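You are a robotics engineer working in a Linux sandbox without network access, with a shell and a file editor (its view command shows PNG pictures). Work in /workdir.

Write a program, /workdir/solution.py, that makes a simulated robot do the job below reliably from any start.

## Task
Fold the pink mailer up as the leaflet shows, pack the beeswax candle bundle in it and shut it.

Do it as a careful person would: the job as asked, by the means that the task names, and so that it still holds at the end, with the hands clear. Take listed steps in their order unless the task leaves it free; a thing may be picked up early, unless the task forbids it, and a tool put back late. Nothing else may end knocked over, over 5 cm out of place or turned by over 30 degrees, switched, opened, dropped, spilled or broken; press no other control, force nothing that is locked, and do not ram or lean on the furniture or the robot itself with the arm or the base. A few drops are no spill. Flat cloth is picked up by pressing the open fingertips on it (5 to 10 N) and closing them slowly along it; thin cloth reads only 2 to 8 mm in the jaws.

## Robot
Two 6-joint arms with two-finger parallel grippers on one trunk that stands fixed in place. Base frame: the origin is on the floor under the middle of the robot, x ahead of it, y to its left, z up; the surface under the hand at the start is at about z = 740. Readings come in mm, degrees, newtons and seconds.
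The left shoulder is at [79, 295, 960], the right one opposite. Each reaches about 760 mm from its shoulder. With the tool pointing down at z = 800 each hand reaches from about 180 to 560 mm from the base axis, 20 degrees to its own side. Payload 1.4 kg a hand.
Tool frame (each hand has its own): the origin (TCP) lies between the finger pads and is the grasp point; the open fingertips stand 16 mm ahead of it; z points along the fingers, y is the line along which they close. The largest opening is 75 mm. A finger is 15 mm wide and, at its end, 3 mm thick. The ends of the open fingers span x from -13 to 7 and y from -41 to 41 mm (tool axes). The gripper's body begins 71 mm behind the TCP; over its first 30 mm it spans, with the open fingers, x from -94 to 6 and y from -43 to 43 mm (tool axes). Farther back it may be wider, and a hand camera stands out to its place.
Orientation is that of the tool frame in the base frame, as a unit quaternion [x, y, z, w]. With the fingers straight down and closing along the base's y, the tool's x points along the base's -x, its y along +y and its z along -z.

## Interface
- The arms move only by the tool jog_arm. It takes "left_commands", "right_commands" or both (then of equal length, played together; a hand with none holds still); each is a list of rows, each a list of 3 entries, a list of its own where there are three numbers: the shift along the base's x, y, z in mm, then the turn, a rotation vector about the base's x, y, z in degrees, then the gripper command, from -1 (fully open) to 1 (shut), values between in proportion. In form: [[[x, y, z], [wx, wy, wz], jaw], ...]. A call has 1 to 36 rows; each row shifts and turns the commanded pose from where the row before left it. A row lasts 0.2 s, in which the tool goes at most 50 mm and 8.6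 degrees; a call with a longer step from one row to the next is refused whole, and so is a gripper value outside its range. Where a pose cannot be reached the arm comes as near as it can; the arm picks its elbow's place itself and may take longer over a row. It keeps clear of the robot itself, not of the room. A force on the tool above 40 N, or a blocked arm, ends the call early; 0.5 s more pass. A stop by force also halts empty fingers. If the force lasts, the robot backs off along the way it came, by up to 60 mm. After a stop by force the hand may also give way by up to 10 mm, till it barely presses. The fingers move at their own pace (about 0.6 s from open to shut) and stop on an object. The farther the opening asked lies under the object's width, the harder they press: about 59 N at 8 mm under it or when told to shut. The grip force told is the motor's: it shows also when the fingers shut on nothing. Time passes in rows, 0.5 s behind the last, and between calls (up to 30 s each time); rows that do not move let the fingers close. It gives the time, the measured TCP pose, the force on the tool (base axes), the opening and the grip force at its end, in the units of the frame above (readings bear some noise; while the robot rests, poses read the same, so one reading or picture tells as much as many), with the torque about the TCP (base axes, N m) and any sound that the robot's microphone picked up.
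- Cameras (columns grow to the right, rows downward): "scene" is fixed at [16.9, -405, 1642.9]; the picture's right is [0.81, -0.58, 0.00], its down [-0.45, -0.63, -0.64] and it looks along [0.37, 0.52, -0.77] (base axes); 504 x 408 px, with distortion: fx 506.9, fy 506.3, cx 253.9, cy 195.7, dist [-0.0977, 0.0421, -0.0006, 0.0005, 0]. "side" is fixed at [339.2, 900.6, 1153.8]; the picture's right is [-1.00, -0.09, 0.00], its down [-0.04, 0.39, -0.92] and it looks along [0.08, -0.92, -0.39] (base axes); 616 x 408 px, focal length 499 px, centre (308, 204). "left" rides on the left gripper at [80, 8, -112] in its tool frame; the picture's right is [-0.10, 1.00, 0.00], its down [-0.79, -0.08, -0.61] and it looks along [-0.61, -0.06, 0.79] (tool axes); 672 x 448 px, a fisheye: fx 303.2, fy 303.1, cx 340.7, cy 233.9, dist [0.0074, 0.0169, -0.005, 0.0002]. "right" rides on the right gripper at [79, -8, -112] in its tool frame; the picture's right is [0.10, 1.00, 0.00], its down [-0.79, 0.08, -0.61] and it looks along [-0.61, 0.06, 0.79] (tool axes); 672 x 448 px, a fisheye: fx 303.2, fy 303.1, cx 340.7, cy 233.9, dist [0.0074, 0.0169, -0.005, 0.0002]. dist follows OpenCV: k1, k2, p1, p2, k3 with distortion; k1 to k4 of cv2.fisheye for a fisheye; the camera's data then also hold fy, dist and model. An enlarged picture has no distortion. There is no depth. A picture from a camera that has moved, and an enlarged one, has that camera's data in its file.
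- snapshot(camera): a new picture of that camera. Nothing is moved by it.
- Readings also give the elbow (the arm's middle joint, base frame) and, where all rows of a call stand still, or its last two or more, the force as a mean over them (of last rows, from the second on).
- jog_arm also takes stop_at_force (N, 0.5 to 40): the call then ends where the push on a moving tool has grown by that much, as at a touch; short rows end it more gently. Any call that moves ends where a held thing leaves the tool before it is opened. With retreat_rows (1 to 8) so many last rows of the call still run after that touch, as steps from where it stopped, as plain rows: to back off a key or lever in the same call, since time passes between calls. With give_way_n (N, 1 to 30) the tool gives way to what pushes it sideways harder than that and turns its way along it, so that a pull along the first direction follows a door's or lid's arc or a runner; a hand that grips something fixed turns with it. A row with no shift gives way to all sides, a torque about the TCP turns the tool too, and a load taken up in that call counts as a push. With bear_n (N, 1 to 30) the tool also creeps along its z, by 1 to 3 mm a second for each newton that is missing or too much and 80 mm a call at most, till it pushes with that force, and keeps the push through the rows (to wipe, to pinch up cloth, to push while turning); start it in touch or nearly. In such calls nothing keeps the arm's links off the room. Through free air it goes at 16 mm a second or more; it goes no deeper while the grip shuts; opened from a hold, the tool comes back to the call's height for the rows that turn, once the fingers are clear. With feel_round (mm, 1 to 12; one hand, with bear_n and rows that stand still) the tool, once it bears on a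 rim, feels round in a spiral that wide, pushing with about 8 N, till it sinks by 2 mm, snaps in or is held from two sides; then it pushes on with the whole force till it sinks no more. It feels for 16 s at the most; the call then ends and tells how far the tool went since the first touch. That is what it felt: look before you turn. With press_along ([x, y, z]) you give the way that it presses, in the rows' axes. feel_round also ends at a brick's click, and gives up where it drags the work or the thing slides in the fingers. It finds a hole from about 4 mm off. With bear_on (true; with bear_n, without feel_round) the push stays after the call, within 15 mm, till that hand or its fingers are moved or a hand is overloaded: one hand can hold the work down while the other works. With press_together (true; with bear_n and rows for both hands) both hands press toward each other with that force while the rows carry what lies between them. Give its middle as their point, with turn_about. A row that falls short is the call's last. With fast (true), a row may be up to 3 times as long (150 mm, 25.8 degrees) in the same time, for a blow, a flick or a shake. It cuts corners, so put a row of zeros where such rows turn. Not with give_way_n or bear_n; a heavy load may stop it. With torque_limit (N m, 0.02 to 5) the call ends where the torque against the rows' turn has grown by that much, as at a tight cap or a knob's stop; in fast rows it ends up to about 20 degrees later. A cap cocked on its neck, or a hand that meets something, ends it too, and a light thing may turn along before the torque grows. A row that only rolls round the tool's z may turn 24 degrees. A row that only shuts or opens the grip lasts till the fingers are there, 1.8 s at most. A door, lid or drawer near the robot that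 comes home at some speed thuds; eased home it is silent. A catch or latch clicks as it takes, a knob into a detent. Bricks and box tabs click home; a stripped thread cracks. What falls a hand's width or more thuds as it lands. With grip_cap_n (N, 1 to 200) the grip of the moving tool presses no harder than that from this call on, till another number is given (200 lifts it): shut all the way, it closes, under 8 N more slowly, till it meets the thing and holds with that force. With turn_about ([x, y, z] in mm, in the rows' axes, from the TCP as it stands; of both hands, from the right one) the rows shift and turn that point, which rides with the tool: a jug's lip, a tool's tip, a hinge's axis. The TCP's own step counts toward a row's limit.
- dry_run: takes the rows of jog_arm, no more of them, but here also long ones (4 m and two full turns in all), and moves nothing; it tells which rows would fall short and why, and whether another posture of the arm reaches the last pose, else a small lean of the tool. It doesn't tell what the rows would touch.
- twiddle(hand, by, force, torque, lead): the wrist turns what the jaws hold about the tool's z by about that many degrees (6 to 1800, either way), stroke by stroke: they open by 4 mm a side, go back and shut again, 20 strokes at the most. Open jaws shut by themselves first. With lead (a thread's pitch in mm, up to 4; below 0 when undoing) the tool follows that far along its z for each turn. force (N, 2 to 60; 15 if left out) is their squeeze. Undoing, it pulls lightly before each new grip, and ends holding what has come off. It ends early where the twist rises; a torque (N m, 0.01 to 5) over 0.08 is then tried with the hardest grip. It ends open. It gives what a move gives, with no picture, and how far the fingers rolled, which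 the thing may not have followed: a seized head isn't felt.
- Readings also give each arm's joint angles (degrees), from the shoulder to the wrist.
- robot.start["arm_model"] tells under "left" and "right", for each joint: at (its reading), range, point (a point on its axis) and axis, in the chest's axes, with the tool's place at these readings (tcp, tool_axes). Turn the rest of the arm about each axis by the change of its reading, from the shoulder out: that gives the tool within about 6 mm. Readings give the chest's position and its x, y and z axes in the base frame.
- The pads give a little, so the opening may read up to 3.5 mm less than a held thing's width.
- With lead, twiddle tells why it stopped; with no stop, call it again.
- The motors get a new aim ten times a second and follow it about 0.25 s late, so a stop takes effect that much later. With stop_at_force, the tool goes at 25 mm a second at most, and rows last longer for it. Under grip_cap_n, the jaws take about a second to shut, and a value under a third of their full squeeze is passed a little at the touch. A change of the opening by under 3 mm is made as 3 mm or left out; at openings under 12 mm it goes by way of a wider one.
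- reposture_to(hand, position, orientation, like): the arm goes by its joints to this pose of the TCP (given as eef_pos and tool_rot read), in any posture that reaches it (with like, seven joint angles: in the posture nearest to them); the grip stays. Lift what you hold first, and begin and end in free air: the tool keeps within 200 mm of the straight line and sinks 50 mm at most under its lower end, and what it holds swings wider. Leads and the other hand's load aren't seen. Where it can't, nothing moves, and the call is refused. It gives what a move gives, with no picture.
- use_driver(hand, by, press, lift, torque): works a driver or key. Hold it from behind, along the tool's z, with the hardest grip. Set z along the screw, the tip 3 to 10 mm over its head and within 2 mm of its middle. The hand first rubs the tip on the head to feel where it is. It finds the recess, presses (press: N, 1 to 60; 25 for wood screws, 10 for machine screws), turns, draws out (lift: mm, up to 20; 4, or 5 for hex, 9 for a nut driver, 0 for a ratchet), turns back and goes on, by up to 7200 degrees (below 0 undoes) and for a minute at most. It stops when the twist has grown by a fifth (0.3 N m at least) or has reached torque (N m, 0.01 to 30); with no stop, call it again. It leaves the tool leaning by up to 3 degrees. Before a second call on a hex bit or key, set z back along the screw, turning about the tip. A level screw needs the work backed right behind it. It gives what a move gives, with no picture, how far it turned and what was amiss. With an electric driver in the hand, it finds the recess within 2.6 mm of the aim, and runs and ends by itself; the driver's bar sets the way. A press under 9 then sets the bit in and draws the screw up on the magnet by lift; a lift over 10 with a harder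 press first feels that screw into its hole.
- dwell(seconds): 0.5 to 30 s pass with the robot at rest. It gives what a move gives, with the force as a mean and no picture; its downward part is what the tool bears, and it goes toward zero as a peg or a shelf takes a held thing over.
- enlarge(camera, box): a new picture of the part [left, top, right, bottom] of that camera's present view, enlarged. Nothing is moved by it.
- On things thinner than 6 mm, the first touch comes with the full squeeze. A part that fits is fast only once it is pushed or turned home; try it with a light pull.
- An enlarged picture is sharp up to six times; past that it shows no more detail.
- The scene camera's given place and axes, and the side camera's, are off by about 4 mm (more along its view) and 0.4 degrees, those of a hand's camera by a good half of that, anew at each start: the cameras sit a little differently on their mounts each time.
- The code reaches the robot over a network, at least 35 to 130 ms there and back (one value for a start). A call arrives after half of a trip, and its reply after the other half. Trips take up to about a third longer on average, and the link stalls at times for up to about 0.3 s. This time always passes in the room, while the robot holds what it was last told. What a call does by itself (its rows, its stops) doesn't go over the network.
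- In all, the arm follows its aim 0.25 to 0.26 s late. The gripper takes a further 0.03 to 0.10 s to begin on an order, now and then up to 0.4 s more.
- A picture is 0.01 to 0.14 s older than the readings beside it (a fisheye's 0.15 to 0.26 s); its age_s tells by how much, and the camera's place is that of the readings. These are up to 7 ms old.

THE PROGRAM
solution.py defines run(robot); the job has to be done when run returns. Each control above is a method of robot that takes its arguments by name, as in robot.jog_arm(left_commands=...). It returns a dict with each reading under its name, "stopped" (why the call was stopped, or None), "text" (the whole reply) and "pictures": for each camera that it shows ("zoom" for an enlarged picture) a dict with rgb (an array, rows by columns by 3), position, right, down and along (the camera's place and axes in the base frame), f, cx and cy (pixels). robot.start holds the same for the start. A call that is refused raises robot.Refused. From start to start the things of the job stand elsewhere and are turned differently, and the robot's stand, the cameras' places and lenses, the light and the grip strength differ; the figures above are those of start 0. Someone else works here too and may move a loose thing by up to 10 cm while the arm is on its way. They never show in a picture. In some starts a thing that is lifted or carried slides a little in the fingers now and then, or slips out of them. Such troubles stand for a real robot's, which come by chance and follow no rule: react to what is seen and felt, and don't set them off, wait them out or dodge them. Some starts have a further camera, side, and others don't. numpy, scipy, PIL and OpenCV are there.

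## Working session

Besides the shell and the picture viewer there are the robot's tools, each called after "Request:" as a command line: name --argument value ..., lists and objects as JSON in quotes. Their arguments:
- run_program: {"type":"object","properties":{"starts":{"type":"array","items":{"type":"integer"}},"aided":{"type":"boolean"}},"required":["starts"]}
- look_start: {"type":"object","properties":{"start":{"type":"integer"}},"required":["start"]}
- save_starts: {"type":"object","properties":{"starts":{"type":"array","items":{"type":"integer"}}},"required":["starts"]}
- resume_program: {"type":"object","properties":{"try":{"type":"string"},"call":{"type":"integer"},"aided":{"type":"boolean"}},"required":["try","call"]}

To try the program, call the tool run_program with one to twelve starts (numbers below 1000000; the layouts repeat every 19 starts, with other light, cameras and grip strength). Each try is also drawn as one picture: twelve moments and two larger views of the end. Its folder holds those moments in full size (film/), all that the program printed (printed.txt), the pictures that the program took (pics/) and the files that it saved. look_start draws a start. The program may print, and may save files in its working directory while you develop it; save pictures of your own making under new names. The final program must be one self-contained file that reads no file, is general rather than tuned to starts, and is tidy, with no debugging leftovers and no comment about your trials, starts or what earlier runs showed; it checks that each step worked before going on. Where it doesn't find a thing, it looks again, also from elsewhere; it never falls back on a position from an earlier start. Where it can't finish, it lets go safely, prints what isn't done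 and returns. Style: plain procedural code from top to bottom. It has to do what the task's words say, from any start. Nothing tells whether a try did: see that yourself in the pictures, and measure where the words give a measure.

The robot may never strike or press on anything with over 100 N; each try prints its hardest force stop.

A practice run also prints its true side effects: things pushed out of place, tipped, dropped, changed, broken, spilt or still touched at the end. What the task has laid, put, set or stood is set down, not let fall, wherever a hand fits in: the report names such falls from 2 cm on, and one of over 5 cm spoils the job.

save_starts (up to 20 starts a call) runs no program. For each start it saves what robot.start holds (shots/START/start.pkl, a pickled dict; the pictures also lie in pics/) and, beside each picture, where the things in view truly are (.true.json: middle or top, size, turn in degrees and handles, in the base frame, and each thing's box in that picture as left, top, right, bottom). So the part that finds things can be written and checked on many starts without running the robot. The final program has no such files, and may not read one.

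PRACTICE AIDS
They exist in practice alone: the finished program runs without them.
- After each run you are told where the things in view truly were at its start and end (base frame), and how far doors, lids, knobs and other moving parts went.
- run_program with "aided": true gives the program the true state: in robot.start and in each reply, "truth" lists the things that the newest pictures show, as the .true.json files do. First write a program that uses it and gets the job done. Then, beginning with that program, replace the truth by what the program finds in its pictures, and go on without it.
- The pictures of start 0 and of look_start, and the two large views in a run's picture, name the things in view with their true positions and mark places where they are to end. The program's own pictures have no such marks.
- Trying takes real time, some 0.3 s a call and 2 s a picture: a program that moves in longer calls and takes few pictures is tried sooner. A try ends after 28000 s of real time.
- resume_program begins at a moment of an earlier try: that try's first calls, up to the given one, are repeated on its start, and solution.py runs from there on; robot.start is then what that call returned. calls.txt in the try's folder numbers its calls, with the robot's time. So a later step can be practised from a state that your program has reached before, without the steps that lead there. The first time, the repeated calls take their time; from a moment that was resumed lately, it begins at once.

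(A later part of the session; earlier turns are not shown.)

```bash
cd /workdir; cat src/c_vision.py
```

```text
# ---------------------------------------------------------------- seeing

def take_picture(camera):
    """A camera's new picture with its tint (above 0 on pink card, below 0 on the green table), its pinkness from
    0 to 1, and where no dark part of the robot is in the way."""
    picture = dict(S["robot"].snapshot(camera=camera)["pictures"][camera], name=camera)
    red, green, blue = cv2.GaussianBlur(picture["rgb"].astype("f4"), (0, 0), 0.7).transpose(2, 0, 1)
    tint = (red - green) / (red + green + 20)
    pink = np.clip((tint - np.maximum(0.9 * green - blue, 0) / (green + 10) - 0.02) / 0.1, 0, 1)
    dark = cleaned((abs(tint) < 0.075) & (green < 0.62 * np.percentile(green, 80)), 6)
    picture.update(tint=tint, pink=pink, clear=1 - cv2.dilate(dark, np.ones((5, 5))).astype("f4"))
    if camera in ARM:
        picture["q"] = read_joints(S["reading"], camera)
    return picture


def cleaned(mask, width=3):
    return cv2.morphologyEx(mask.astype("u1"), cv2.MORPH_OPEN, np.ones((width, width)))


def screws(axes, points):
    """The motion of space (shift over turn) for a degree about each of these axes through its point."""
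    return np.radians(np.c_[np.cross(points, axes), axes]).T


def camera_of(picture):
    """The camera's true place and axes, and how each part of the belief moves it."""
    name, slot = picture["name"], BELIEF["slot"]
    place = np.array(picture["position"])
    axes = Rotation.from_matrix(np.array([picture["right"], picture["down"], picture["along"]]).T).as_matrix()
    moves = np.zeros((6, len(BELIEF["mean"])))
    if name in ARM:
        tcp, tool = forward(ARM[name]["chain"], picture["q"])[:2]
        true_tcp, true_tool, jacobian, points = forward(ARM[name]["chain"],
                                                        picture["q"] + np.radians(value(name + " joints")))
        turn = true_tool @ tool.T
        place, axes = true_tcp + value(name + " shift") + turn @ (place - tcp), turn @ axes
        moves[:, slot[name + " joints"]] = screws(jacobian[3:].T, points)
        moves[:, slot[name + " shift"]] = np.eye(6, 3)
    moves[:, slot[name]] = np.c_[np.r_[axes, np.zeros((3, 3))], screws(axes.T, place)]
    return place + axes @ value(name)[:3], axes @ turned(value(name)[3:]), moves


def project(picture, camera, points):
    seen = (points - camera[0]) @ camera[1]
    x, y, z = seen[..., 0], seen[..., 1], seen[..., 2]
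    k = picture.get("dist", np.zeros(5))
    if picture.get("model") == "fisheye":
        radius = np.hypot(x, y) + 1e-9
        off = np.minimum(np.arctan2(radius, z), 1.6)
        gain = off * np.polyval([*k[::-1], 1], off ** 2) / radius
        x, y = x * gain, y * gain
    else:
        x, y = x / np.maximum(z, 1), y / np.maximum(z, 1)
        square = np.minimum(x * x + y * y, 1)
        gain = np.polyval([k[4], k[1], k[0], 1], square)
        x, y = (x * gain + 2 * k[2] * x * y + k[3] * (square + 2 * x * x),
                y * gain + 2 * k[3] * x * y + k[2] * (square + 2 * y * y))
    return np.stack([x * picture["f"] + picture["cx"], y * picture.get("fy", picture["f"]) + picture["cy"]], -1)


def sample(image, pixels):
    return cv2.remap(image, pixels[..., 0].astype("f4"), pixels[..., 1].astype("f4"), cv2.INTER_LINEAR)


def unit(vectors):
    return vectors / (np.linalg.norm(vectors, axis=-1, keepdims=True) + 1e-9)


def depth_to_card(places, eye, rays):
    """How far these rays go before they meet the mailer."""
    depth = np.full(len(rays), np.inf)
    for name, (turn, shift) in places.items():
        start, ways = (eye - shift) @ turn, rays @ turn
        for face in (0, CARD):
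            far = (face - start[2]) / (ways[:, 2] + 1e-9)
            depth = np.where(covers(PANELS[name], start + far[:, None] * ways) & (far > 0), np.minimum(depth, far), depth)
    return depth


def visible_rim(eye):
    """Where an eye sees pink end, against the room or at the card's grey cut: points, ways outward and panels."""
    places, parts = panel_places(), []
    for index, (name, (turn, shift)) in enumerate(places.items()):
        points, ways = PANELS[name]["rim"]
        points, ways, outward = points @ turn.T + shift, ways @ turn.T, np.cross(ways, UP) @ turn.T
        facing = np.sign((eye - points[0]) @ turn[:, 2]) * turn[:, 2]
        across = unit(np.cross(ways, points - eye))
        across *= np.sign((across * outward).sum(1))[:, None]
        band = -CARD * across @ facing
        parts.append(np.c_[points + facing * CARD / 2, across, band, PANELS[name]["cut"], np.full(len(points), index)])
    parts = np.vstack(parts)
    points, across, band, cut, panel = parts[:, :3], parts[:, 3:6], parts[:, 6:7], parts[:, 7] > 0, parts[:, 8].astype(int)
    far_side = points + np.maximum(band, 0) * across
    probes = np.vstack([points - 3.5 * across, points - 1.2 * across, far_side + 1.2 * across, far_side + 3.5 * across])
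    depth = depth_to_card(places, eye, unit(probes - eye)).reshape(4, -1) - np.linalg.norm(points - eye, axis=1)
    inside, outside = np.isfinite(depth[:2]).all(0), np.isfinite(depth[2:])
    grey = cut & (band[:, 0] > 1.2) & (depth[2] > -3) & (depth[1] > -25)
    near, far = inside & (grey | ~outside.any(0)), grey & outside.all(0)
    return np.r_[points[near], far_side[far]], np.r_[across[near], -across[far]], np.r_[panel[near], panel[far]]


def rim_pixels(picture, camera, rim):
    """Each rim point's pixel and the normal there."""
    points, across = rim[:2]
    pixels = project(picture, camera, points)
    along = project(picture, camera, points + np.cross(across, unit(points - camera[0]))) - pixels
    normal = unit(along[:, ::-1] * [1, -1])
    return pixels, normal * np.sign(((project(picture, camera, points + across) - pixels) * normal).sum(1))[:, None]


def find_edges(picture, pixels, normal, reach):
    """Along each normal the offset at which pink ends, and whether it ends within reach."""
    steps = np.arange(-np.ceil(reach.max()) - 3, np.ceil(reach.max()) + 3.1, 0.5)
    lines = pixels[:, None] + steps[:, None] * normal[:, None]
    pink, clear = sample(picture["pink"], lines), sample(picture["clear"], lines)
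    fall, steps = pink[:, 2:-6] - pink[:, 6:-2], steps[4:-4]
    peak = (fall >= np.roll(fall, 1, 1)) & (fall >= np.roll(fall, -1, 1)) & (fall > 0.2) & (abs(steps) < reach[:, None])
    peak &= (pink[:, :-8] > 0.7) & (clear[:, 8:] > 0.5)
    best = np.clip((peak / (1 + abs(steps))).argmax(1), 1, len(steps) - 2)
    before, top, after = (fall[np.arange(len(best)), best + k] for k in (-1, 0, 1))
    return steps[best] + 0.25 * np.clip((before - after) / np.minimum(before - 2 * top + after, -1e-6), -1, 1), peak.any(1)


def edge_slopes(picture, camera, rim, normal):
    """By how many pixels each rim point moves along its normal with each part of the belief; pixels a mm."""
    points, panel, slot = rim[0], rim[2], BELIEF["slot"]
    pixels = project(picture, camera, points)
    pull = np.array([((project(picture, camera, points + way) - pixels) * normal).sum(1) for way in np.eye(3)]).T
    wrench = np.c_[pull, np.cross(points, pull)]
    slopes = -wrench @ camera[2]
    slopes[:, slot["place"]] = wrench @ np.c_[np.eye(6, 2), screws(UP[None], from_box((0, 0, 0)))]
    for name, (turn, shift) in list(panel_places().items())[1:]:
        carried = np.array([name in hinges_of(child) for child in PANELS])[panel]
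        hinge = screws((turn @ PANELS[name]["axis"])[None], turn @ PANELS[name]["crease"] + shift)
        slopes[:, slot[name]] = carried[:, None] * (wrench @ hinge)
    return slopes, np.linalg.norm(pull, axis=1)


def fit_edges(picture, prior, reaches):
    """Moves the belief so that the mailer's rim lies on the picture's edges; gives the new covariance."""
    cov, weights = BELIEF["cov"], np.linalg.inv(BELIEF["cov"])
    for widest in reaches:
        camera = camera_of(picture)
        rim = visible_rim(camera[0])
        pixels, normal = rim_pixels(picture, camera, rim)
        slopes, scale = edge_slopes(picture, camera, rim, normal)
        reach = np.minimum(3 + 3 * np.sqrt(((slopes @ BELIEF["cov"]) * slopes).sum(1)), widest)
        offset, found = find_edges(picture, pixels, normal, reach)
        slopes, offset, noise = slopes[found], offset[found], 0.8 + 0.7 * scale[found]
        step = np.zeros(len(prior))
        for _ in range(6):
            trust = 1 / (1 + ((offset - slopes @ step) / (0.5 + widest / 5)) ** 2) / noise ** 2
            cov = np.linalg.inv(weights + (slopes.T * trust) @ slopes)
            step = cov @ (slopes.T @ (trust * offset) + weights @ (prior - BELIEF["mean"]))
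        BELIEF["mean"] += step
    return (cov + cov.T) / 2


def evidence(picture, reach):
    """For each rim point up to 1 where the picture bears it out, below 0 where it speaks against it; its panel."""
    camera = camera_of(picture)
    rim = visible_rim(camera[0])
    pixels, normal = rim_pixels(picture, camera, rim)
    offset, found = find_edges(picture, pixels, normal, np.full(len(pixels), reach))
    clear = sample(picture["clear"], pixels[:, None] + normal[:, None] * [[-reach], [0], [reach]]).min(1)
    return np.where(found, 1 - (offset / reach) ** 2, -0.6 * clear), rim[2]


def scan_fold(picture, name, expected):
    """Tries a fold at many angles and keeps the one that the picture and the expectation favour."""
    spread = doubt(name)[0]
    tries = expected + np.arange(-3 * spread, 3 * spread, 2.5)
    tries, scores = tries[(tries > (-2 if PANELS[name]["parent"] == "base" else -40)) & (tries < 125)], []
    for degrees in tries:
        value(name)[:] = degrees
        scores.append(evidence(picture, 6)[0].sum() - ((degrees - expected) / spread) ** 2)
    value(name)[:] = tries[np.argmax(scores)]


def search_place(picture, span, turns):
    """Tries the mailer at many places round the expected one and keeps the best."""
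    camera, (x, y, yaw) = camera_of(picture), value("place")
    grid = np.arange(-span, span + 1, 9.0)
    shifts = np.array(np.meshgrid(grid, grid, [0.0])).reshape(3, -1, 1).transpose(1, 2, 0)
    kind = cv2.blur((2 * picture["pink"] - 1) * picture["clear"], (3, 3))
    best = (-np.inf, x, y, yaw)
    for turn in turns:
        value("place")[:] = x, y, yaw + turn
        points, across = (part[::4] for part in visible_rim(camera[0])[:2])
        inside, outside = (sample(kind, project(picture, camera, points + step * across + shifts)) for step in (-7, 7))
        score = np.maximum(np.minimum(inside, -outside), 0).sum(1) + 0.7 * np.minimum(inside, 0).sum(1)
        best = max(best, (score.max(), *(shifts[score.argmax(), 0, :2] + (x, y)), wrap(yaw + turn)))
    value("place")[:] = best[1:]


def settle(picture, prior):
    """Fits the mailer to a picture, scanning the doubtful folds; gives the covariance, the votes and their panels."""
    fit_edges(picture, prior, (30, 18, 10, 6))
    for name in FOLDS:
        if doubt(name)[0] > 4.5:
            scan_fold(picture, name, prior[BELIEF["slot"][name]][0])
    return fit_edges(picture, prior, (9, 6, 4, 3)), *evidence(picture, 3.5)


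def see(picture):
    """Brings the belief in line with a picture; leaves it as it was and gives False where the two do not agree."""
    prior, spread = BELIEF["mean"].copy(), BELIEF["cov"].copy()
    if doubt("place")[0] > 25:
        turns = np.arange(-180, 180, 5)
        search_place(picture, min(2.5 * doubt("place")[0], 300), turns[abs(turns) < 3 * doubt("place")[2]])
        if doubt("place")[0] > 200:
            prior = BELIEF["mean"].copy()
    cov, votes, panels = settle(picture, prior)
    for index, name in enumerate(FOLDS, 1):
        if votes[panels == index].sum() < -3 and votes.clip(0).sum() > 25:
            kept = {key: BELIEF[key].copy() for key in ("mean", "cov")}
            for hinge in hinges_of(name):
                expect(hinge, angle(hinge), 25)
            again = settle(picture, prior)
            if min(again[1].clip(0).sum() - votes.clip(0).sum(), again[1].sum() - votes.sum()) > 8:
                cov, votes, panels = again
            else:
                BELIEF.update(kept)
    S["votes"] = votes[votes > 0].sum(), -votes[votes < 0].sum()  #D
    agrees = votes.clip(0).sum() > 25 - 2 * votes.clip(None, 0).sum()
    BELIEF.update(mean=BELIEF["mean"] if agrees else prior, cov=cov if agrees else spread)
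    return agrees


def fingertip_near(picture, pixel):
    """The middle of the dark fingertip's end near this pixel."""
    window = np.mgrid[-16:16:0.25, -14:14:0.25][::-1].transpose(1, 2, 0) + pixel
    light = sample(picture["rgb"].max(2).astype("f4"), window)
    dark = light < (np.percentile(light, 4) + np.percentile(light[:24], 10)) / 2
    blobs = cv2.connectedComponents(dark.astype("u1"))[1]
    return window[blobs == np.bincount(blobs[-1], dark[-1]).argmax()][:480].mean(0)


def see_fingertips(picture):
    """The open fingertips in a hand's picture tell how its camera sits on the hand."""
    hand, cov = picture["name"], BELIEF["cov"]
    tip, tool = fingertips(hand, picture["q"])
    ends = tip + np.array([(4.3, k * (opening(hand) / 2 + 2.5), -1) for k in (-1, 1)]) @ tool.T
    expected = project(picture, camera_of(picture), ends)
    slopes = np.zeros((4, len(cov)))
    for k in np.arange(len(cov))[BELIEF["slot"][hand]]:
        BELIEF["mean"][k] += 1
        slopes[:, k] = (project(picture, camera_of(picture), ends) - expected).ravel()
        BELIEF["mean"][k] -= 1
    miss = np.array([fingertip_near(picture, pixel) - pixel for pixel in expected]).ravel()
    weights = np.linalg.inv(slopes @ cov @ slopes.T + 1.2 * np.eye(4))
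    if miss @ weights @ miss < 16:
        gain = cov @ slopes.T @ weights
        BELIEF["mean"] += gain @ miss
        BELIEF["cov"] = cov - gain @ slopes @ cov


def follow(picture):
    """Finds the mailer in a hand's picture; gives by how many mm it lies off the expected place."""
    before = value("place").copy()
    for name in ARM:
        expect(name + " joints", value(name + " joints"), 0.1)
    if not see(picture):
        for name in FOLDS:
            expect(name, angle(name), 12)
        if not see(picture):
            expect("place", before, [45, 45, 20])
            if not (see(take_picture("scene")) | see(picture)):
                raise Trouble("the mailer is not seen where it should be")
    return np.linalg.norm((value("place") - before) * [1, 1, 2])


def look(hand):
    return follow(take_picture(hand))


def look_which(hand, *guesses):
    """Looks at the mailer where some folds may be in one of several states, each a dict of their angles."""
    picture, mean, cov, scores = take_picture(hand), BELIEF["mean"], BELIEF["cov"], []
    for guess in guesses:
        BELIEF.update(mean=mean.copy(), cov=cov.copy())
        for name, degrees in guess.items():
            expect(name, degrees, 7)
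        scores.append(settle(picture, BELIEF["mean"].copy())[1].sum())
    print('which', np.round(scores))  #D
    BELIEF.update(mean=mean, cov=cov)
    for name, degrees in guesses[np.argmax(scores)].items():
        expect(name, degrees, 7)
    follow(picture)


def top_view(picture, height):
    """Points 2 mm apart on a level plane, the picture's colours there, and which lie within the green table."""
    points = np.mgrid[40:760:2.0, -680:600:2.0, TABLE + height:TABLE + height + 1][..., 0].transpose(1, 2, 0)
    pixels = project(picture, camera_of(picture), points)
    table = cleaned(sample(picture["tint"], pixels) < -0.06, 9)
    if table.any():
        cv2.fillConvexPoly(table, cv2.convexHull(cv2.findNonZero(table)), 1)
    return points[..., :2], sample(picture["rgb"], pixels).astype("f4").transpose(2, 0, 1), table > 0


def find_bundle(picture):
    """The middle and direction of the yellow wax in a picture and whether the whole bundle shows, or None."""
    points, (red, green, blue), table = top_view(picture, 24)
    wax = cleaned(table & (red > green) & (green > 1.6 * blue + 8))
    if wax.sum() < 30:
        return None
    densest = points.reshape(-1, 2)[cv2.blur(wax.astype("f4"), (41, 41)).argmax()]
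    spots = points[(wax > 0) & (np.linalg.norm(points - densest, axis=2) < 150)]
    axes = np.linalg.eigh(np.cov(spots.T))[1]
    low, high = np.percentile(spots @ axes, (1, 99), axis=0)
    width, length = high - low
    return dict(centre=axes @ (low + high) / 2, yaw=np.degrees(np.arctan2(axes[1, 1], axes[0, 1])),
                whole=42 < width < 72 and 118 < length < 156)
```

```bash
cd /workdir; sed -n 1,400p src/d_steps.py
```

```text
# ---------------------------------------------------------------- small deeds

def bent(name, degrees, spread, shaken=3):
    """A flap has been worked on, which may also have shifted the mailer."""
    for flap in FOLDS:
        expect(flap, angle(flap), 1.5)
    expect(name, degrees, spread)
    expect("place", value("place"), np.array([1, 1, 0.4]) * shaken)


def settled(name, degrees, spread):
    """A fold is now known to stand at that angle, whatever was believed before."""
    slot = BELIEF["slot"][name]
    BELIEF["cov"][slot, :] = BELIEF["cov"][:, slot] = 0
    expect(name, degrees, spread)


def hover(hand, aim):
    """Takes the hand to a pose over the mailer and looks, till the mailer is found to lie still."""
    for _ in range(3):
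        goal = aim()
        higher = max(aimed(hand)["tip"][2] - goal["tip"][2] - 40, 0)
        above = [pose(goal["tip"] + part * higher * UP, goal["tool"], goal["gap"]) for part in (1, 0.6, 0.3)]
        move({hand: [step for step in above if within_reach(hand, [step])][:1] + [goal]}, rest=2, free=True)
        if look(hand) < 12:
            return
    raise Trouble("the mailer does not stay in place")


def hold(hand, side, point, roll, lean, press=20, floor=0):
    """Presses the fingers on the card or the table, so that the other hand can work on the mailer."""
    aside = np.array(point) + 0.2 * np.array(lean)
    hover(hand, lambda: at(side, (*aside, 100), roll, lean))
    move({hand: [at(side, (*aside, floor + 25), roll, lean)]}, step=20)
    move({hand: [at(side, (*point, floor + 7), roll, lean)]}, step=7, free=True)
    move({hand: [at(side, (*point, floor + 2), roll, lean, push=(0, 0, -press))]}, step=3)
    print('hold', err(hand))  #D


def stroke(hand, path, press):
    """The poses that take pressed fingers along a path on the table, flat side first, or None out of reach."""
    ways = np.gradient(path, axis=0)
    ways /= np.linalg.norm(ways, axis=1)[:, None]
    rear = np.degrees(np.arctan2(*-ways.mean(0)[1::-1]))
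    for heading in rear + np.array([0, 30, -30, 60, -60, 90, -90, 120, -120]):
        goals = [standing(hand, point, heading, press * (0.55 * way - UP)) for point, way in zip(path, ways)]
        above = [pose(goal["tip"] + 60 * UP, goal["tool"]) for goal in (goals[0], goals[-1])]
        if within_reach(hand, above + goals):
            return goals
    return None


def slide(hand, goals):
    """Sets the fingers down at the first of these poses, takes them through the others and lifts them."""
    tip, tool, push = goals[0]["tip"], goals[0]["tool"], goals[0]["push"]
    move({hand: [pose(tip + 60 * UP, tool, 0), pose(tip + 25 * UP, tool)]})
    move({hand: [pose(tip + 6 * UP, tool)]}, step=7, free=True)
    move({hand: [pose(tip, tool, push=push * [0, 0, 1, 0, 0, 0])]}, step=3)
    print('z', end=' ')  #D
    for k in range(1, len(goals), 2):
        print((measured(hand)[0][2] - TABLE).round(1), end=' ')  #D
        move({hand: goals[k:k + 2]}, step=10)
    print((measured(hand)[0][2] - TABLE).round(1), err(hand))  #D
    move({hand: [raised(hand, 1), raised(hand, 60)]})


def drag_blank(shift):
    """Draws the flat blank over the table, pressing on its middle line."""
    spots = from_box([(0, v, 2) for v in (0, 30, 80, 130, 170)])
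    for part in (1, 0.6, 0.3):
        for spot in spots[np.argsort(abs(spots[:, 0] + shift[0] / 2 - 350))]:
            hand = "left" if spot[1] + part * shift[1] / 2 > 0 else "right"
            goals = stroke(hand, np.linspace(spot, spot + part * shift, 5), 12)
            if goals:
                slide(hand, goals)
                return hand
    raise Trouble("the blank lies out of reach")


def go_home(hand, way_out=()):
    """Follows the way out as far as the arm can and goes on to the parking place, by the joints if need be."""
    way = []
    for step in in_steps(hand, way_out, 25, 7):
        if joints_for(hand, step) is None:
            break
        way.append(step)
    rest = in_steps(hand, way + [parked(hand)], 30, 7)[len(way):]
    if any(joints_for(hand, step) is None for step in rest):
        low, high = ARM[hand]["chain"]["range"].T
        start = np.clip(joints_for(hand, way[-1]) if way else ARM[hand]["q"], low + 0.04, high - 0.04)
        rest = [pose(*fingertips(hand, q)) for q in np.linspace(start, joints_for(hand, parked(hand)), 25)]
    move({hand: way + rest})


def let_go(hand):
    """Takes the push off, draws the fingers back along their length and parks the hand."""
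    ease(hand)
    clear = raised(hand, 15)
    go_home(hand, [raised(hand, 1), clear, lifted(drawn_back(clear, 60), 50)])


def is_parked(hand):
    return np.linalg.norm(aimed(hand)["tip"] - parked(hand)["tip"]) < 30


def park():
    """Takes both hands away, the one that holds the mailer down last."""
    for hand in sorted(ARM, key=lambda name: ARM[name]["push"].any()):
        if ARM[hand]["push"].any():
            let_go(hand)
        elif not is_parked(hand):
            go_home(hand)
    S["hold"] = None


def bear(hand, press):
    """Changes the force with which a hand holds the mailer down."""
    move({hand: [dict(aimed(hand), push=np.r_[0, 0, -press, 0, 0, 0])]}, rest=0)


def pinch_pose(flap, tilt, gap, z, press=0, share=1.0, inset=17, inward=0):
    out = flap["out"]
    return at(1, (*(flap["crease"] - inset * out), z), flap["roll"], -tilt * out, gap, -out, (*-inward * out, -press), share)


def pinch_rise(hand, flap):
    """The tilts through which the hand can take a pinched flap up, each with the poses to hold and to leave it."""
    wide, rise = flap["length"] + 23, []
    for tilt in range(0, 52, 3):
        held = pinch_pose(flap, tilt, flap["length"] + 17 * cos(tilt), 1, PRESS - tilt / 10, inward=5)
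        leaving = [pinch_pose(flap, tilt, wide - 5, 1, 8, 1, 12), pinch_pose(flap, tilt - 5, wide, 1, 3, 1, 12),
                   pinch_pose(flap, tilt - 5, wide, 4, inset=12), pinch_pose(flap, tilt / 2, wide, 70, inset=4)]
        if not within_reach(hand, [held, *leaving]):
            break
        rise.append((held, leaving))
    return rise


def pinch_up(hand, flap):
    """Raises a flap some way: one finger stands on the card behind the crease, the other takes the edge up.

    It goes in short steps, since the jaws need time to follow the edge.
    """
    wide = flap["length"] + 23
    hover(hand, lambda: pinch_pose(flap, 0, wide, 70))
    start, rise = max(angle(flap["name"]), 0), pinch_rise(hand, flap)
    span = flap["length"] * cos(start) - start / 15
    if len(rise) < 8:
        raise Trouble(f"the {flap['name']} is out of reach")
    move({hand: [pinch_pose(flap, -2, wide, 25)]})
    move({hand: [pinch_pose(flap, -2, wide, 7)]}, step=7, free=True)
    move({hand: [pinch_pose(flap, -2, wide, 3), pinch_pose(flap, -2, wide, 1, 10, 0.5)]}, step=3)
    pressed = pinch_pose(flap, -2, span + 17, 1, PRESS, 0.72, inward=4)
    move({hand: [pinch_pose(flap, -2, span + 17, 1, 10, 0.5), pressed]})
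    move({hand: [dict(pressed, gap=span + 10)]}, rest=0, grip_cap_n=15)
    print(f"w{opening(hand)-span:.1f},g{S['reading'][hand+'_finger_force']:.0f}", end=' ')  #D
    bent(flap["name"], start + 25, 15)
    for held, leaving in rise[:max(len(rise) - int(start / 4), 8)]:
        move({hand: [dict(held, gap=span - 14)]}, rest=0)
        print(f"{tru(flap['name']):.0f}g{S['reading'][hand+'_finger_force']:.0f}", end=' ')  #D
        if S["reading"][hand + "_finger_force"] < 2:
            break
    wait(2)
    print(f"a{tru(flap['name']):.0f}", err(hand))  #D
    move({hand: leaving[:2]}, rest=2, grip_cap_n=200)
    move({hand: leaving[2:]}, rest=2)
    if MOCK(): value(flap["name"])[:] = 31  #D
    look(hand)
    show('pinched')  #D


def over_bundle(centre, heading, lean, height, gap=None):
    """The right hand's pose across a bundle whose one end points along the heading."""
    return pose((*centre, TABLE + height), yawed(heading) @ turned([0, lean, 0]) @ DOWN, gap)


def easy_grip(bundle):
    """The heading and lean in which the right hand reaches a bundle best."""
    centre, yaw = bundle["centre"], bundle["yaw"]
    outward = np.degrees(np.arctan2(centre[1] + 300, centre[0] - 60))
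    heading = outward / 2 + wrap(2 * (yaw - outward / 2)) / 2
    lean = np.clip((340 - centre[0]) / 3, 0, 30) * cos(heading)
    return heading, lean - np.clip((np.hypot(centre[0] - 60, centre[1] + 300) - 430) / 3, 0, 30) * cos(heading - outward)


def search_bundle():
    """Looks for the bundle with the fixed camera and, failing that, with the right hand from several places."""
    bundle = find_bundle(take_picture("scene"))
    for y, heading in ((-340, 0), (-200, -30), (-200, 30), (-60, 30)):
        if not bundle:
            move({"right": [pose((300, y, 930), yawed(heading) @ DOWN, 75)]}, rest=2, free=True)
            bundle = find_bundle(take_picture("right"))
    if not bundle:
        raise Trouble("the bundle is not seen")
    return bundle


def grip_bundle(grip_at):
    """Brings the hand down round the bundle and shuts it; grip_at gives the pose at a height."""
    move({"right": [grip_at(50)]}, free=True)
    move({"right": [grip_at(8)]}, step=12)
    if measured("right")[0][2] > aimed("right")["tip"][2] + 9:
        raise Trouble("a finger came down on the bundle")
    move({"right": [raised("right", 0, 0)]}, rest=6, grip_cap_n=15)
    print('bundle grip', opening("right"))  #D
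    move({"right": [raised("right", 27)]}, step=15, holding=True)


def take_bundle(grip_for):
    """Looks at the bundle from above, grips it across its middle and lifts it; gives the hand's lean."""
    bundle = search_bundle()
    for _ in range(4):
        heading, lean = grip_for(bundle)
        spot = bundle["centre"] + (lean - 10) * np.array([cos(heading), sin(heading)])
        move({"right": [over_bundle(spot, heading, lean, 85, 75)]}, rest=2, free=True)
        last, bundle = bundle, find_bundle(take_picture("right")) or search_bundle()
        print('bundle', bundle['centre'], round(bundle['yaw']), bundle['whole'], S['true']['bundle'])  #D
        if bundle["whole"] and np.linalg.norm(bundle["centre"] - last["centre"]) < 20:
            break
    heading, lean = grip_for(bundle)
    grip_bundle(lambda height: over_bundle(bundle["centre"], heading, lean, height, 75))
    return lean


def put_bundle(grip):
    """Lowers the bundle to where the hand has that pose, and lets go."""
    move({"right": [lifted(grip, 28), lifted(grip, 14)]}, step=20, holding=True)
    if not 44 < opening("right") < 58 and not MOCK():
        raise Trouble("the bundle is not in the hand")
    move({"right": [grip]}, step=6)
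    move({"right": [dict(grip, gap=60)]}, rest=3, grip_cap_n=200)
    move({"right": [raised("right", 45)]}, step=15)


def set_aside():
    put_bundle(over_bundle(S["aside"], 0, take_bundle(easy_grip), 7))
    S["done"].add("aside")


def in_mailer(point, gap=None):
    return at(1, point, 180, (20, -11), gap)


def pack():
    take_bundle(lambda seen: (20 + wrap(2 * (seen["yaw"] - 20)) / 2, -20))
    move({"right": [in_mailer(point) for point in ((200, -30, 35), (150, -30, 78), (0, -30, 78), (0, 7, 78))]},
         step=20, holding=True)
    put_bundle(in_mailer((0, 7, 11)))
    move({"right": [raised("right", 30), at(1, (10, -35, 120), 180, (20, -20), 60)]}, rest=2)
    look("right");b=find_bundle(take_picture("right"));print('packed',b and (to_box(np.r_[b['centre'],0])[:2],b['yaw'],b['whole']),to_box(np.array(S['true']['bundle'][:3])))  #D
    move({"right": [at(1, (20, 0, 230), 180, (25, -25), 46)]})
    S["done"].add("packed")


def flap_at(name, along, roll):
    """The place on a flap of the flat blank where a hand works, and the hand's roll there."""
    panel = PANELS[name]
    out = cross(UP, panel["axis"])[:2]
    crease = panel["crease"][:2] + along * abs(panel["axis"][:2])
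    return dict(name=name, crease=crease, out=out, length=((panel["outline"] - crease) @ out).max(), roll=roll)


def on_flap(flap, radius, degrees, gap=None, press=0):
    """Fingers in line with a flap that stands at that angle, their tips at that distance from its crease."""
    point = (*(flap["crease"] + radius * cos(degrees) * flap["out"]), CARD + radius * sin(degrees))
    return at(1, point, flap["roll"], (90 - degrees) * flap["out"], gap, push=(0, 0, -press))


def stand_up(hand, flap):
    """Shuts upright fingers on a raised flap and rises with it; gives the tips' distance from the crease."""
    length, start = flap["length"], angle(flap["name"])
    depth = min(length * sin(start) - 3.5, 24)

    def grip(degrees, gap, spare, z=0):
        point = flap["crease"] + (length * cos(degrees) + spare - gap / 2) * flap["out"]
        return at(1, (*point, CARD / 2 + length * sin(degrees) - depth + z), flap["roll"], gap=gap)

    hover(hand, lambda: grip(start, 66, 12, 65))
    move({hand: [grip(start, 66, 12, 25)]})
    move({hand: [grip(start, 66, 12)]}, step=6, free=True)
    widest = depth * cos(start) / sin(start) + 4
    way = [grip(start, gap, (gap - widest) / 5) for gap in np.linspace(66, widest, 5)[1:]]
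    for gap in np.arange(widest - 4, 13, -4):
        way.append(dict(grip(np.degrees(np.arctan2(depth, gap - 3)), gap, 0, 1), gap=gap - 3))
    move({hand: way + [on_flap(flap, length - depth, 90, 0)]}, step=5, rest=3)
    print(err(hand))  #D
    if opening(hand) < 0.8:
        raise Trouble(f"the fingers missed the {flap['name']}")
    return length - depth


def carry_poses(grip, goal):
    """The poses that take a grip on the mailer along as the mailer goes to a new place (x, y, yaw)."""
    turn = wrap(goal[2] - value("place")[2])
    end = np.array([*goal[:2], TABLE]) + yawed(turn) @ (grip["tip"] - box_frame()[1])
    return [pose(grip["tip"] + part * (end - grip["tip"]), yawed(part * turn) @ grip["tool"]) for part in np.linspace(0, 1, 7)]


def choose_handle(station):
    """A hand and a place on a flap that serve to raise that flap and to carry the blank by it."""
    if value("place")[2] > -72:
        flaps = [flap_at("front", along, 0) for along in (25, -25, 50, -50, 72)]
    else:
        flaps = [flap_at("right wing", 167, 90), flap_at("right back ear", 76, 90)]
    choices = [(len(pinch_rise(hand, flap)), hand, flap) for flap in flaps for hand in ARM if within_reach(hand, [
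        pinch_pose(flap, 0, 70, 70), pinch_pose(flap, -2, 66, 1, PRESS, 0.7), pinch_pose(flap, 0, 75, 65, inset=4),
        *carry_poses(on_flap(flap, 30, 90), station)])]
    steps, *choice = max(choices, key=lambda each: each[0], default=[0])
    return choice if steps > 13 else None


def carry(hand, flap, goal):
    """Slides the mailer to a new place (x, y, yaw) by a raised flap."""
    stand_up(hand, flap)
    move({hand: carry_poses(raised(hand, 2), goal)}, step=15, swivel=5)
    show('carried');print(err(hand))  #D
    now, out = aimed(hand), yawed(goal[2]) @ (*flap["out"], 0)
    move({hand: [pose(now["tip"] + 16 * out, now["tool"], 56)]}, step=6, rest=2)
    move({hand: [raised(hand, 65)]}, step=15)
    bent(flap["name"], max(angle(flap["name"]), 48), 6)
    expect("place", goal, [10, 10, 3])
    look(hand)


def fold_front():
    """Bends the front wall far over, so that it springs back to upright."""
    flap = flap_at("front", 25, 0)
    fold_to("front", 28, pinch_up, "left", flap)
    radius = stand_up("left", flap)
    move({"left": [on_flap(flap, radius, a, None, (a - 80) / 14) for a in np.linspace(90, 150, 9)]}, swivel=4, rest=2)
    wait(8)
    show('overfolded', only=('front',));print(err('left'))  #D
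    move({"left": [on_flap(flap, radius, a) for a in np.linspace(150, 105, 7)]}, swivel=5, rest=0)
    move({"left": [on_flap(flap, radius, 100, 50)]}, rest=2)
    move({"left": [raised("left", 65)]}, step=15, rest=2)
    bent("front", 85, 6, 6)
    for name in ("left front ear", "right front ear"):
        expect(name, -10, 5)
    look("left")


def on_tuck(radius, degrees, lean=0, force=0, gap=None):
    """The left hand's grip on the tuck where the back wall and lid stand at that angle."""
    way, finger = np.array([0, cos(degrees), sin(degrees)]), np.array([0, -sin(lean), cos(lean)])
    return at(1, (10, 54, CARD) + 155 * way + radius * finger, 0, (0, -lean), gap, push=force * cross((1, 0, 0), way))


def front_stop():
    """Sets the right hand's fingers at the foot of the front wall, so that the mailer cannot slide away."""
    if S["hold"] != "front":
        hold("right", 1, (15, -58), 0, (0, -58), 8)
        S["hold"] = "front"


def swing_back():
    """Swings the lid over by its tuck; the other hand holds the base down, then keeps it from sliding."""
    flap = flap_at("tuck", 10, 0)
    park()
    fold_to("tuck", 26, pinch_up, "left", flap)
    hold("right", 1, (25, 28), 0, (0, -25), 15)
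    radius = stand_up("left", flap)
    move({"left": [on_tuck(radius, a, 0, min(a / 6, 2)) for a in range(0, 85, 6)]}, step=18, rest=0)
    move({"left": [on_tuck(radius, a) for a in range(78, 40, -6)]}, step=18)
    show('lid')  #D
    let_go("right")
    expect("back", 38, 5)
    expect("lid", 3, 3)
    expect("tuck", 48, 5)
    front_stop()
    for lean in range(24, -1, -3):
        over = [on_tuck(radius, a, lean * max(a - 60, 0) / 92, min(a / 30 - 1, 3)) for a in range(44, 153, 6)]
        if within_reach("left", over):
            break
    move({"left": over[:14]}, step=18)
    let_go("right")
    S["hold"] = None
    move({"left": over[14:]}, step=12)
    wait(7)
    show('back');print(lean, err('left'))  #D
    move({"left": [on_tuck(radius, a, lean * (a - 86) / 60) for a in range(140, 85, -6)]}, step=18, rest=0)
    move({"left": [on_tuck(radius, 88, gap=70)]}, rest=2)
    move({"left": [raised("left", 50)]}, rest=2)
    bent("back", 81, 6, 6)
    expect("tuck", 0, 12)
    look("left")


def on_back(degrees, off=0, force=0):
    """The left hand's shut fingertips high on the outer face of the back wall."""
    point = folded(1, "back", (10, 96, -2 - off), {"back": degrees})
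    push = force * np.array([0, -sin(degrees), cos(degrees) - 0.3])
    return at(1, point, 0, (0, np.interp(degrees, (90, 150), (56, 40))), push=push)


def press_back():
    """Bends the back wall far over, so that it springs back to upright."""
    front_stop()
    start = angle("back")
    move({"left": [at(1, (10, 185, 190), 0, (0, 25))]})
    hover("left", lambda: drawn_back(on_back(start, 18), 70))
```

```bash
cd /workdir; sed -n 401,760p src/d_steps.py
```

```text
    move({"left": [on_back(start, 14)]}, step=15, free=True)
    way = [on_back(a, force=np.interp(a, (start, 138, 152), (0, 4, 7))) for a in np.linspace(start, 152, 12)]
    for k in range(0, 12, 3):
        steer("left", way[k:k + 3], 5, 5)
        show('press');print(err('left'), err('right'))  #D
    wait(5)
    ease("left")
    move({"left": [on_back(a) for a in np.linspace(145, 85, 7)] + [on_back(85, 20), drawn_back(on_back(85, 20), 70)]},
         step=12)
    move({"left": [at(1, (10, 185, 190), 0, (0, 25))]}, rest=2)
    bent("back", 87, 6, 6)
    for name in ("left back ear", "right back ear"):
        expect(name, angle(name) - 8, 8)
    look("left")


def worker(side):
    """The hand on that side of the mailer while the lid is at the far side."""
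    return "right" if side > 0 else "left"


def named(side, part):
    return worker(side) + " " + part


def face_mailer():
    """Parks the hands and brings the mailer back to its place, should it have strayed."""
    park()
    ensure("turning the mailer", lambda _: lies_at(S["facing"]), carry, "left", flap_at("front", 25, 0), S["facing"])
    park()


def hold_base(side, upright=False):
    """The hand from the other side holds the base down; it stands more upright where the lid is worked on."""
    if S["hold"] != (side, upright):
        face_mailer()
        hold(worker(-side), side, *(((-25, -8), -10, (-25, -9)) if upright else ((-33, -8), 10, (-35, -12))), 12)
        S["hold"] = side, upright


def on_ear(side, wall, degrees, off=0, force=0):
    """Shut fingertips low on the outer face of a wall's ear that is turned in by that angle."""
    k = 1 if wall == "back" else -1
    up = np.array([0, k * cos(angle(wall)), sin(angle(wall))])
    outside = np.array([0, k * sin(angle(wall)), -cos(angle(wall))])
    along = cos(degrees) * np.array([1, 0, 0]) - sin(degrees) * outside
    face = sin(degrees) * np.array([1, 0, 0]) + cos(degrees) * outside
    point = np.array([92.4, k * 54, CARD / 2]) + 32 * along + 14 * up + (7 + off) * face
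    lean = (33, np.clip(5 - degrees / 2.5, -28, 5)) if wall == "back" else (32, degrees / 15 - 10)
    return at(side, point, 28, lean, push=-force * face * [1, 1, 0])


def fold_ear(side, wall):
    hand, name = worker(side), named(side, wall + " ear")
    hold_base(side)
    start = angle(name) - 4
    hover(hand, lambda: drawn_back(on_ear(side, wall, start, 14), 80))
    move({hand: [on_ear(side, wall, start, 14)]}, step=15, free=True)
    way = [on_ear(side, wall, a, force=min(1.5, (a - start) / 20)) for a in np.linspace(start, 148, 16)]
    for k in range(0, 16, 4):
        move({hand: way[k:k + 4]}, step=8, rest=0)
        show(name, only=(name, wall));print(err(hand))  #D
    wait(4)
    move({hand: [on_ear(side, wall, a) for a in np.linspace(140, 80, 7)] + [on_ear(side, wall, 80, 25)]}, step=12)
    move({hand: [raised(hand, 70)]}, rest=2)
    bent(wall, angle(wall) - 5, 5, 1)
    look_which(hand, *({name: degrees} for degrees in (86, 60, 30, 0)))


def flatten(hand, flap):
    """Presses a raised flap back on the table."""
    spot = flap["crease"] + 0.65 * flap["length"] * cos(angle(flap["name"])) * flap["out"]
    move({hand: [at(1, (*spot, 70), flap["roll"]), at(1, (*spot, 30), flap["roll"])]})
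    spot = flap["crease"] + 0.65 * flap["length"] * flap["out"]
    move({hand: [at(1, (*spot, 8), flap["roll"]), at(1, (*spot, 2), flap["roll"], push=(0, 0, -8))]}, step=5)
    wait(6)
    move({hand: [raised(hand, 1), raised(hand, 70)]}, step=15, rest=2)
    bent(flap["name"], 20, 6)
    look(hand)


def ray(degrees):
    return np.array([cos(degrees), 0, sin(degrees)])


def under_side(side, degrees, off=0, height=0, push=(0, 0, 0)):
    """The outer finger's pad at the end of a side flap that stands at that angle."""
    point = (95.7 + off, 0, height) + np.interp(degrees, (20, 70), (108, 97)) * ray(degrees)
    return at(side, point, 90, (12, -degrees / 2.5), 45, (1, 0), push)


def lift_side(side):
    """Takes the end of a side flap up by the friction of a finger's pad."""
    hand, name = worker(side), named(side, "outer")
    hold_base(side)
    hover(hand, lambda: under_side(side, 0, 10, 70))
    bear(other(hand), 16)
    move({hand: [under_side(side, 0, 10, 25)]})
    move({hand: [under_side(side, 0, 10, 6)]}, step=7, free=True)
    move({hand: [under_side(side, 0, 10, 0, (0, 0, -4)), under_side(side, 0, push=(-7, 0, -3))]}, step=3)
    way = [under_side(side, a, push=(np.interp(a, (10, 70), (-7, -2)), 0, 0)) for a in range(2, 80, 4)]
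    move({hand: way[:3]}, step=2, rest=0)
    move({hand: way[3:6]}, step=4, rest=0)
    move({hand: way[6:]}, step=8)
    show('lift', only=('outer', 'top', 'inner'))  #D
    move({hand: [under_side(side, a) for a in (70, 60, 50)] + [under_side(side, 45, 30)]}, step=15)
    move({hand: [raised(hand, 60)]}, rest=2)
    bear(other(hand), 11)
    bent(name, 35, 10, 1)
    for part in ("top", "inner"):
        expect(named(side, part), 4, 4)
    look(hand)


def folded(side, name, point, folds):
    """Where a point of a panel lies with these folds; both points are mirrored in u where side is -1."""
    point = np.array(point) * [side, 1, 1]
    for hinge in hinges_of(name)[::-1]:
        panel = PANELS[hinge]
        fold = about(panel["axis"], np.radians(folds.get(hinge, angle(hinge))))
        point = panel["crease"] + fold @ (point - panel["crease"])
    return point * [side, 1, 1]


def behind_wall(side, wall, degrees, off=0):
    """Shut fingertips behind the end of the front wall, or behind the wing that the back wall carries."""
    if wall == "front":
        return at(side, folded(side, wall, (86, -94, -5 - off), {wall: degrees}), 28, (33, -14))
    return at(side, folded(side, named(side, "wing"), (110, 150, -7 - off), {wall: degrees}), 28, (35, 0))


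def square_wall(side, wall):
    """Pushes a wall upright again."""
    hold_base(side)
    hand, start = worker(side), angle(wall)
    hover(hand, lambda: drawn_back(behind_wall(side, wall, start, 16), 50))
    move({hand: [behind_wall(side, wall, start, 16)]}, step=15, free=True)
    move({hand: [behind_wall(side, wall, start), behind_wall(side, wall, 95, -2)]}, step=6, rest=2)
    show('squared', only=(wall, 'lid','wing'));print(err(hand))  #D
    move({hand: [behind_wall(side, wall, 80, 16), drawn_back(behind_wall(side, wall, 80, 16), 50)]}, step=12, rest=2)
    bent(wall, 87, 4, 1)
    expect(named(side, "wing"), angle(named(side, "wing")), 8)
    look(hand)


def on_side(side, outer, turn, radius, lean, spare, push=(0, 0), off=0):
    """The inner fingertip on a side flap that is turned in at its top; the outer pad is behind that crease."""
    reach = radius * ray(outer + turn) + (4.3 + off) * ray(outer + turn - 90)
    point = (95.7, -12, CARD / 2) + 51 * ray(outer) + reach
    gap = max(1.5 + reach @ ray(180 - lean) + spare, 0)
    return at(side, point, 90, (lean, np.interp(lean, (24, 45), (-29, -16))), gap, (-1, 0), (push[0], 0, push[1]))


def over_side(side, turn):
    """The inner fingertip on the inner wall, rolled over by that angle; the outer one backs the outer wall."""
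    point = (96, -12, 56) + 7 * ray(92 + turn / 2) + np.interp(turn, (110, 160), (37, 51)) * ray(90 + turn)
    lean = (np.interp(turn, (100, 165), (20, 3)), -29)
    return at(side, point, 90, lean, (97 - point[0]) / cos(lean[0]), (-1, 0), (-4, 0, -5))


def behind_side(side, outer, off=0):
    """The outer fingertip behind the outer wall, the inner one high over the inner wall."""
    point = (95.7, -12, CARD / 2) + 42 * ray(outer) + (2 + off) * ray(outer - 90)
    lean = np.interp(outer, (55, 90), (38, 24))
    return at(side, point, 90, (lean, np.interp(lean, (24, 45), (-29, -16))), 66, (1, 0))


def wedged(side, press):
    """The inner fingertip pushes the inner wall's foot outward, against the outer pad on the wall's top corner."""
    goal = at(side, (88.5, -14, 8), 90, (-6, -23), 13, (-1, 0), (3, 0, -press))
    goal["push"][3:] -= 450 * side * box_frame()[0][:, 1]
    return goal


def crease_top(side):
    """Tips a side flap in over the ears, then bends its top crease far over while the outer wall leans out."""
    hand, start = worker(side), angle(named(side, "outer"))
    turn = angle(named(side, "top")) + angle(named(side, "inner"))
    hover(hand, lambda: drawn_back(on_side(side, start, turn, 42, 40, 0, off=22), 50))
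    move({hand: [on_side(side, start, turn, 42, 40, 0, off=18)]}, step=15, free=True)
    way = [on_side(side, a, turn, 38, 40 - (a - start) / 3, 0) for a in np.linspace(start, 90, 7)]
    way += [on_side(side, 90, a, 33, 22, 20, -4 * ray(a)[::2]) for a in np.linspace(turn + 10, 78, 8)]
    move({hand: way}, step=6)
    show('over', only=SIDE);print(err(hand))  #D
    check_way(hand, 20)
    for outer, turn, lean in ((80, 92, 22), (65, 106, 24), (50, 116, 27), (38, 123, 30), (27, 129, 32)):
        push = -5 * ray(outer + turn - 90) - 1.5 * ray(outer + turn)
        steer(hand, [on_side(side, outer, turn, 32, lean, 18, push[::2])], 6, 3)
        show(outer, only=SIDE[2:]);print(err(hand))  #D
    wait(4)
    ease(hand)
    move({hand: [on_side(side, outer, turn, 32, lean, spare, (0, -2)) for outer, turn, lean, spare in (
        (40, 118, 34, 18), (55, 108, 38, 8), (70, 100, 33, 0), (90, 92, 26, 0))]}, step=5)
    show('up', only=SIDE);print(err(hand))  #D


def right_side(side):
    """Stands a side wall up again that has sprung open, and presses its top down on the ears."""
    hand, start = worker(side), angle(named(side, "outer"))
    hover(hand, lambda: lifted(behind_side(side, start, 16), 55))
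    move({hand: [behind_side(side, start, 16)]}, step=15, free=True)
    move({hand: [behind_side(side, a) for a in np.linspace(start, 90, 7)]}, step=6)
    for height, force in ((58, 3), (54, 16)):
        move({hand: [at(side, (85, -12, height), 90, (32, -22), 16, (-1, 0), (-1, 0, -force))]}, rest=2)
    wait(3)
    show('top', only=SIDE);print(err(hand))  #D


def roll_side(side):
    """Rolls the inner wall over the ears and sets its tabs into the mouths of the slots."""
    hand, turn = worker(side), angle(named(side, "top")) + angle(named(side, "inner"))
    hold_base(side)
    (crease_top if turn < 85 else right_side)(side)
    move({hand: [over_side(side, a) for a in np.linspace(np.clip(turn, 105, 150), 160, 7)]}, step=5, rest=0)
    move({hand: [at(side, (83, -12, 7), 90, (0, -29), 28, push=(-3, 0, -5))]}, rest=2)
    show('deep', only=SIDE);print(err(hand))  #D
    check_way(hand, 26)
    for gap, u in ((22, 86), (17, 88), (13, 90), (5, 92)):
        move({hand: [at(side, (u, -12, 9), 90, (0, -26), gap)]}, step=2)
    show('squeezed', only=SIDE[2:]);print(err(hand), err(other(hand)))  #D
    for press in (5, 9, 13):
        move({hand: [wedged(side, press)]}, rest=2)
        show('dragged', only=SIDE[2:]);print(err(hand))  #D
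    move({hand: [at(side, (86, -12, 9), 90, (2, -26), 22, (-1, 0))]}, rest=3)
    move({hand: [at(side, (92, -15, 65), 90, (0, -28), 36), at(side, (100, -15, 100), 90, (10, -25), 36)]}, step=15)
    bent("back", max(angle("back"), 84), 4, 1)
    expect("front", max(angle("front"), 84), 4)


def side_folds(side, *degrees):
    return {named(side, part): each for part, each in zip(("outer", "top", "inner", "front ear", "back ear"), degrees)}


def click_side(side):
    """Presses on top of the double wall, unless it has sprung open, so that its tabs click into the base."""
    hand = worker(side)
    move({hand: [at(side, (88, -15, 100), 20, (10, -15))]}, rest=2, free=True)
    look_which(hand, *(side_folds(side, *state) for state in ((90, 77, 102, 90, 90), (55, 55, 65), (60, 10, 5))))
    show('seated', only=SIDE)  #D
    if angle(named(side, "outer")) < 78 and S["clicks"] < 2:
        return
    move({hand: [at(side, (88, -15, 62), 20, (10, -15))]}, step=7, free=True)
    for press in (6, 15):
        move({hand: [at(side, (88, -15, 54), 20, (10, -15), push=(0, 0, -press))]}, step=3, rest=3)
        show(press, only=SIDE[2:]);print(err(hand))  #D
    move({hand: [raised(hand, 1), raised(hand, 50)]}, rest=2)
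    S["clicks"] += 2 * MOCK()  #D
    if S["clicks"] >= 2:
        for name, degrees in {**side_folds(side, 90, 85, 95, 90, 90), "front": 88, "back": 88}.items():
            settled(name, degrees, 1.5)


def on_wing(side, degrees, off=0, force=0):
    """Shut fingertips low on the outer face of a lid wing that is turned in by that angle."""
    point = folded(side, named(side, "wing"), (112, 153, -6 - off), {named(side, "wing"): degrees})
    face = np.array([sin(degrees), cos(degrees), 0])
    return at(side, point, 28, (33, np.clip(6 - degrees / 3, -32, 6)), push=-force * face)


def fold_wing(side):
    hand, name = worker(side), named(side, "wing")
    hold_base(side, upright=True)
    start = angle(name) - 4
    hover(hand, lambda: drawn_back(on_wing(side, start, 14), 50))
    move({hand: [on_wing(side, start, 14)]}, step=15, free=True)
    way = [on_wing(side, a, force=min(3, (a - start) / 12)) for a in np.linspace(start, 172, 20)]
    for k in range(0, 20, 5):
        steer(hand, way[k:k + 5], 6)
        show(name, only=(name, 'lid'));print(err(hand),np.degrees(ARM[hand]['strain']))  #D
    wait(5)
    ease(hand)
    move({hand: [on_wing(side, a) for a in np.linspace(150, 80, 7)] + [on_wing(side, 80, 25)]}, step=12)
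    move({hand: [raised(hand, 40)]}, rest=2)
    bent("lid", angle("lid"), 4, 2)
    look_which(hand, *({name: degrees} for degrees in (88, 62, 35, 8)))


def round_tuck(lid, tuck, gap=None, force=0, radius=25):
    """The right hand's fingers in line with the tuck, one on each face."""
    point = folded(1, "tuck", (55, 209.7 + radius, CARD / 2), {"lid": lid, "tuck": tuck})
    goal = at(1, point, 180, (38, 0), gap, push=(0, force, 0))
    return dict(goal, tool=turned(box_frame()[0][:, 0] * (angle("back") + lid + tuck - 90)) @ goal["tool"])


def fold_tuck():
    """Bends the tuck forward and the lid back."""
    hold_base(1)
    O=('lid','tuck','wing')  #D
    hover("right", lambda: round_tuck(angle("lid"), angle("tuck") + 14, 60, radius=62))
    lid, tuck = angle("lid"), angle("tuck")
    move({"right": [round_tuck(lid, tuck + 10, 60)]}, step=10, free=True)
    move({"right": [round_tuck(lid, tuck + 10, 0)]}, rest=4)
    show('gripped',only=O);print(err('right'))  #D
    move({"right": [round_tuck(lid - a / 6, a, None, a / 30) for a in range(10, 61, 10)]}, step=8, swivel=4)
    show('leant',only=O);print(err('right'))  #D
    move({"right": [round_tuck(-a, 50 + a * 1.1, None, 4) for a in range(15, 46, 5)]}, step=8, swivel=4)
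    show('back');print(err('right'))  #D
    wait(5)
    move({"right": [round_tuck(-a, 10 + a * 2) for a in range(40, 19, -5)]}, step=10)
    move({"right": [round_tuck(-20, 50, 50)]}, rest=2)
    move({"right": [round_tuck(-20, 50, 50, radius=75)]}, step=12, rest=2)
    bent("lid", -18, 8, 1)
    expect("tuck", 48, 8)
    look("right")


def behind_corner(u, v, z, force=0):
    return at(-1, (u, v, z), 95, (50, 0), push=(0, -force, 0))


def back_stop():
    """Sets the left hand's fingers behind the mailer, so that it cannot slide away."""
    hover("left", lambda: behind_corner(130, 70, 75))
    move({"left": [behind_corner(110, 74, 42), behind_corner(74, 74, 30)]}, step=10, free=True)
    move({"left": [behind_corner(74, 60, 30)]}, step=4, rest=2)
    bent("back", angle("back"), 0)


def on_lid(lid, tuck, force=0, press=0, off=0):
    """The right hand's near fingertip on the tuck's outer face; the far one is over the lid and may press on it."""
    point = folded(1, "tuck", (-40, 243, -off - np.interp(lid + tuck, (60, 150), (3, 0))), {"lid": lid, "tuck": tuck})
    way = angle("back") + lid + tuck
    lean = lid - np.degrees(np.arccos((33 * sin(tuck) + 2.5) / 46)) if press else 20
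    goal = at(1, point, 180, (20, -lean), 46, (0, -1), (0, -force * sin(way), force * cos(way)))
    goal["push"] += at(1, point, 180, (20, -lean), 46, (0, 1), (0, -press * cos(lid), -press * sin(lid)))["push"]
    return goal


def atop_lid(lid, lean, press):
    """The right hand's far fingertip on the lid."""
    return at(1, folded(1, "lid", (-40, 170, -2), {"lid": lid}), 180, (20, lean), 46, (0, 1), (0, 0, -press))


def shut_lid():
    O=('lid','tuck','wing')  #D
    back_stop()
    show('stop');print(err('left'))  #D
    hover("right", lambda: lifted(on_lid(angle("lid"), angle("tuck"), off=12), 25))
    lid, tuck = angle("lid"), angle("tuck")
    move({"right": [on_lid(lid, tuck, off=12)]}, step=10, free=True)
    move({"right": [on_lid(lid, tuck + 2, 1)]}, step=5)
    place, stop, backing = value("place").copy(), to_box(measured("left")[0])[1], aimed("left")
    for *stage, back in ((25, 64, 3, 0, 0), (42, 72, 3, 0, 0), (52, 85, 4, 0, 0), (56, 100, 5, 0, 2), (58, 113, 6, 1, 4),
                         (64, 113, 6, 3, 4), (72, 111, 6, 3, 4)):
        move({"left": [dict(backing, push=behind_corner(0, 0, 0, back)["push"])]}, rest=0)
        steer("right", [on_lid(*stage)], 7, 4)
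        value("place")[:2] += (to_box(measured("left")[0])[1] - stop) * box_frame()[0][:2, 1]
        show(stage);print(err('right'),value('place')-place)  #D
    photo('lid',(0,-50,60),60,'scene')  #D
    move({"left": [backing], "right": [atop_lid(73, -15, 5)]}, rest=0)
    ease("right")
    move({"right": [atop_lid(76, 0, 6)]}, swivel=4)
    show('turned');print(err('right'))  #D
    move({"right": [atop_lid(91, 8, 10)]}, step=4, swivel=3)
    show('pressed');print(err('right'))  #D
    wait(6)
    move({"right": [raised("right", 1), raised("right", 60)]}, step=10, rest=3)
    show('free')  #D
    move({"left": [behind_corner(80, 74, 32), behind_corner(130, 74, 75), parked("left")]})
    move({"right": [parked("right")]});wait(20)
```

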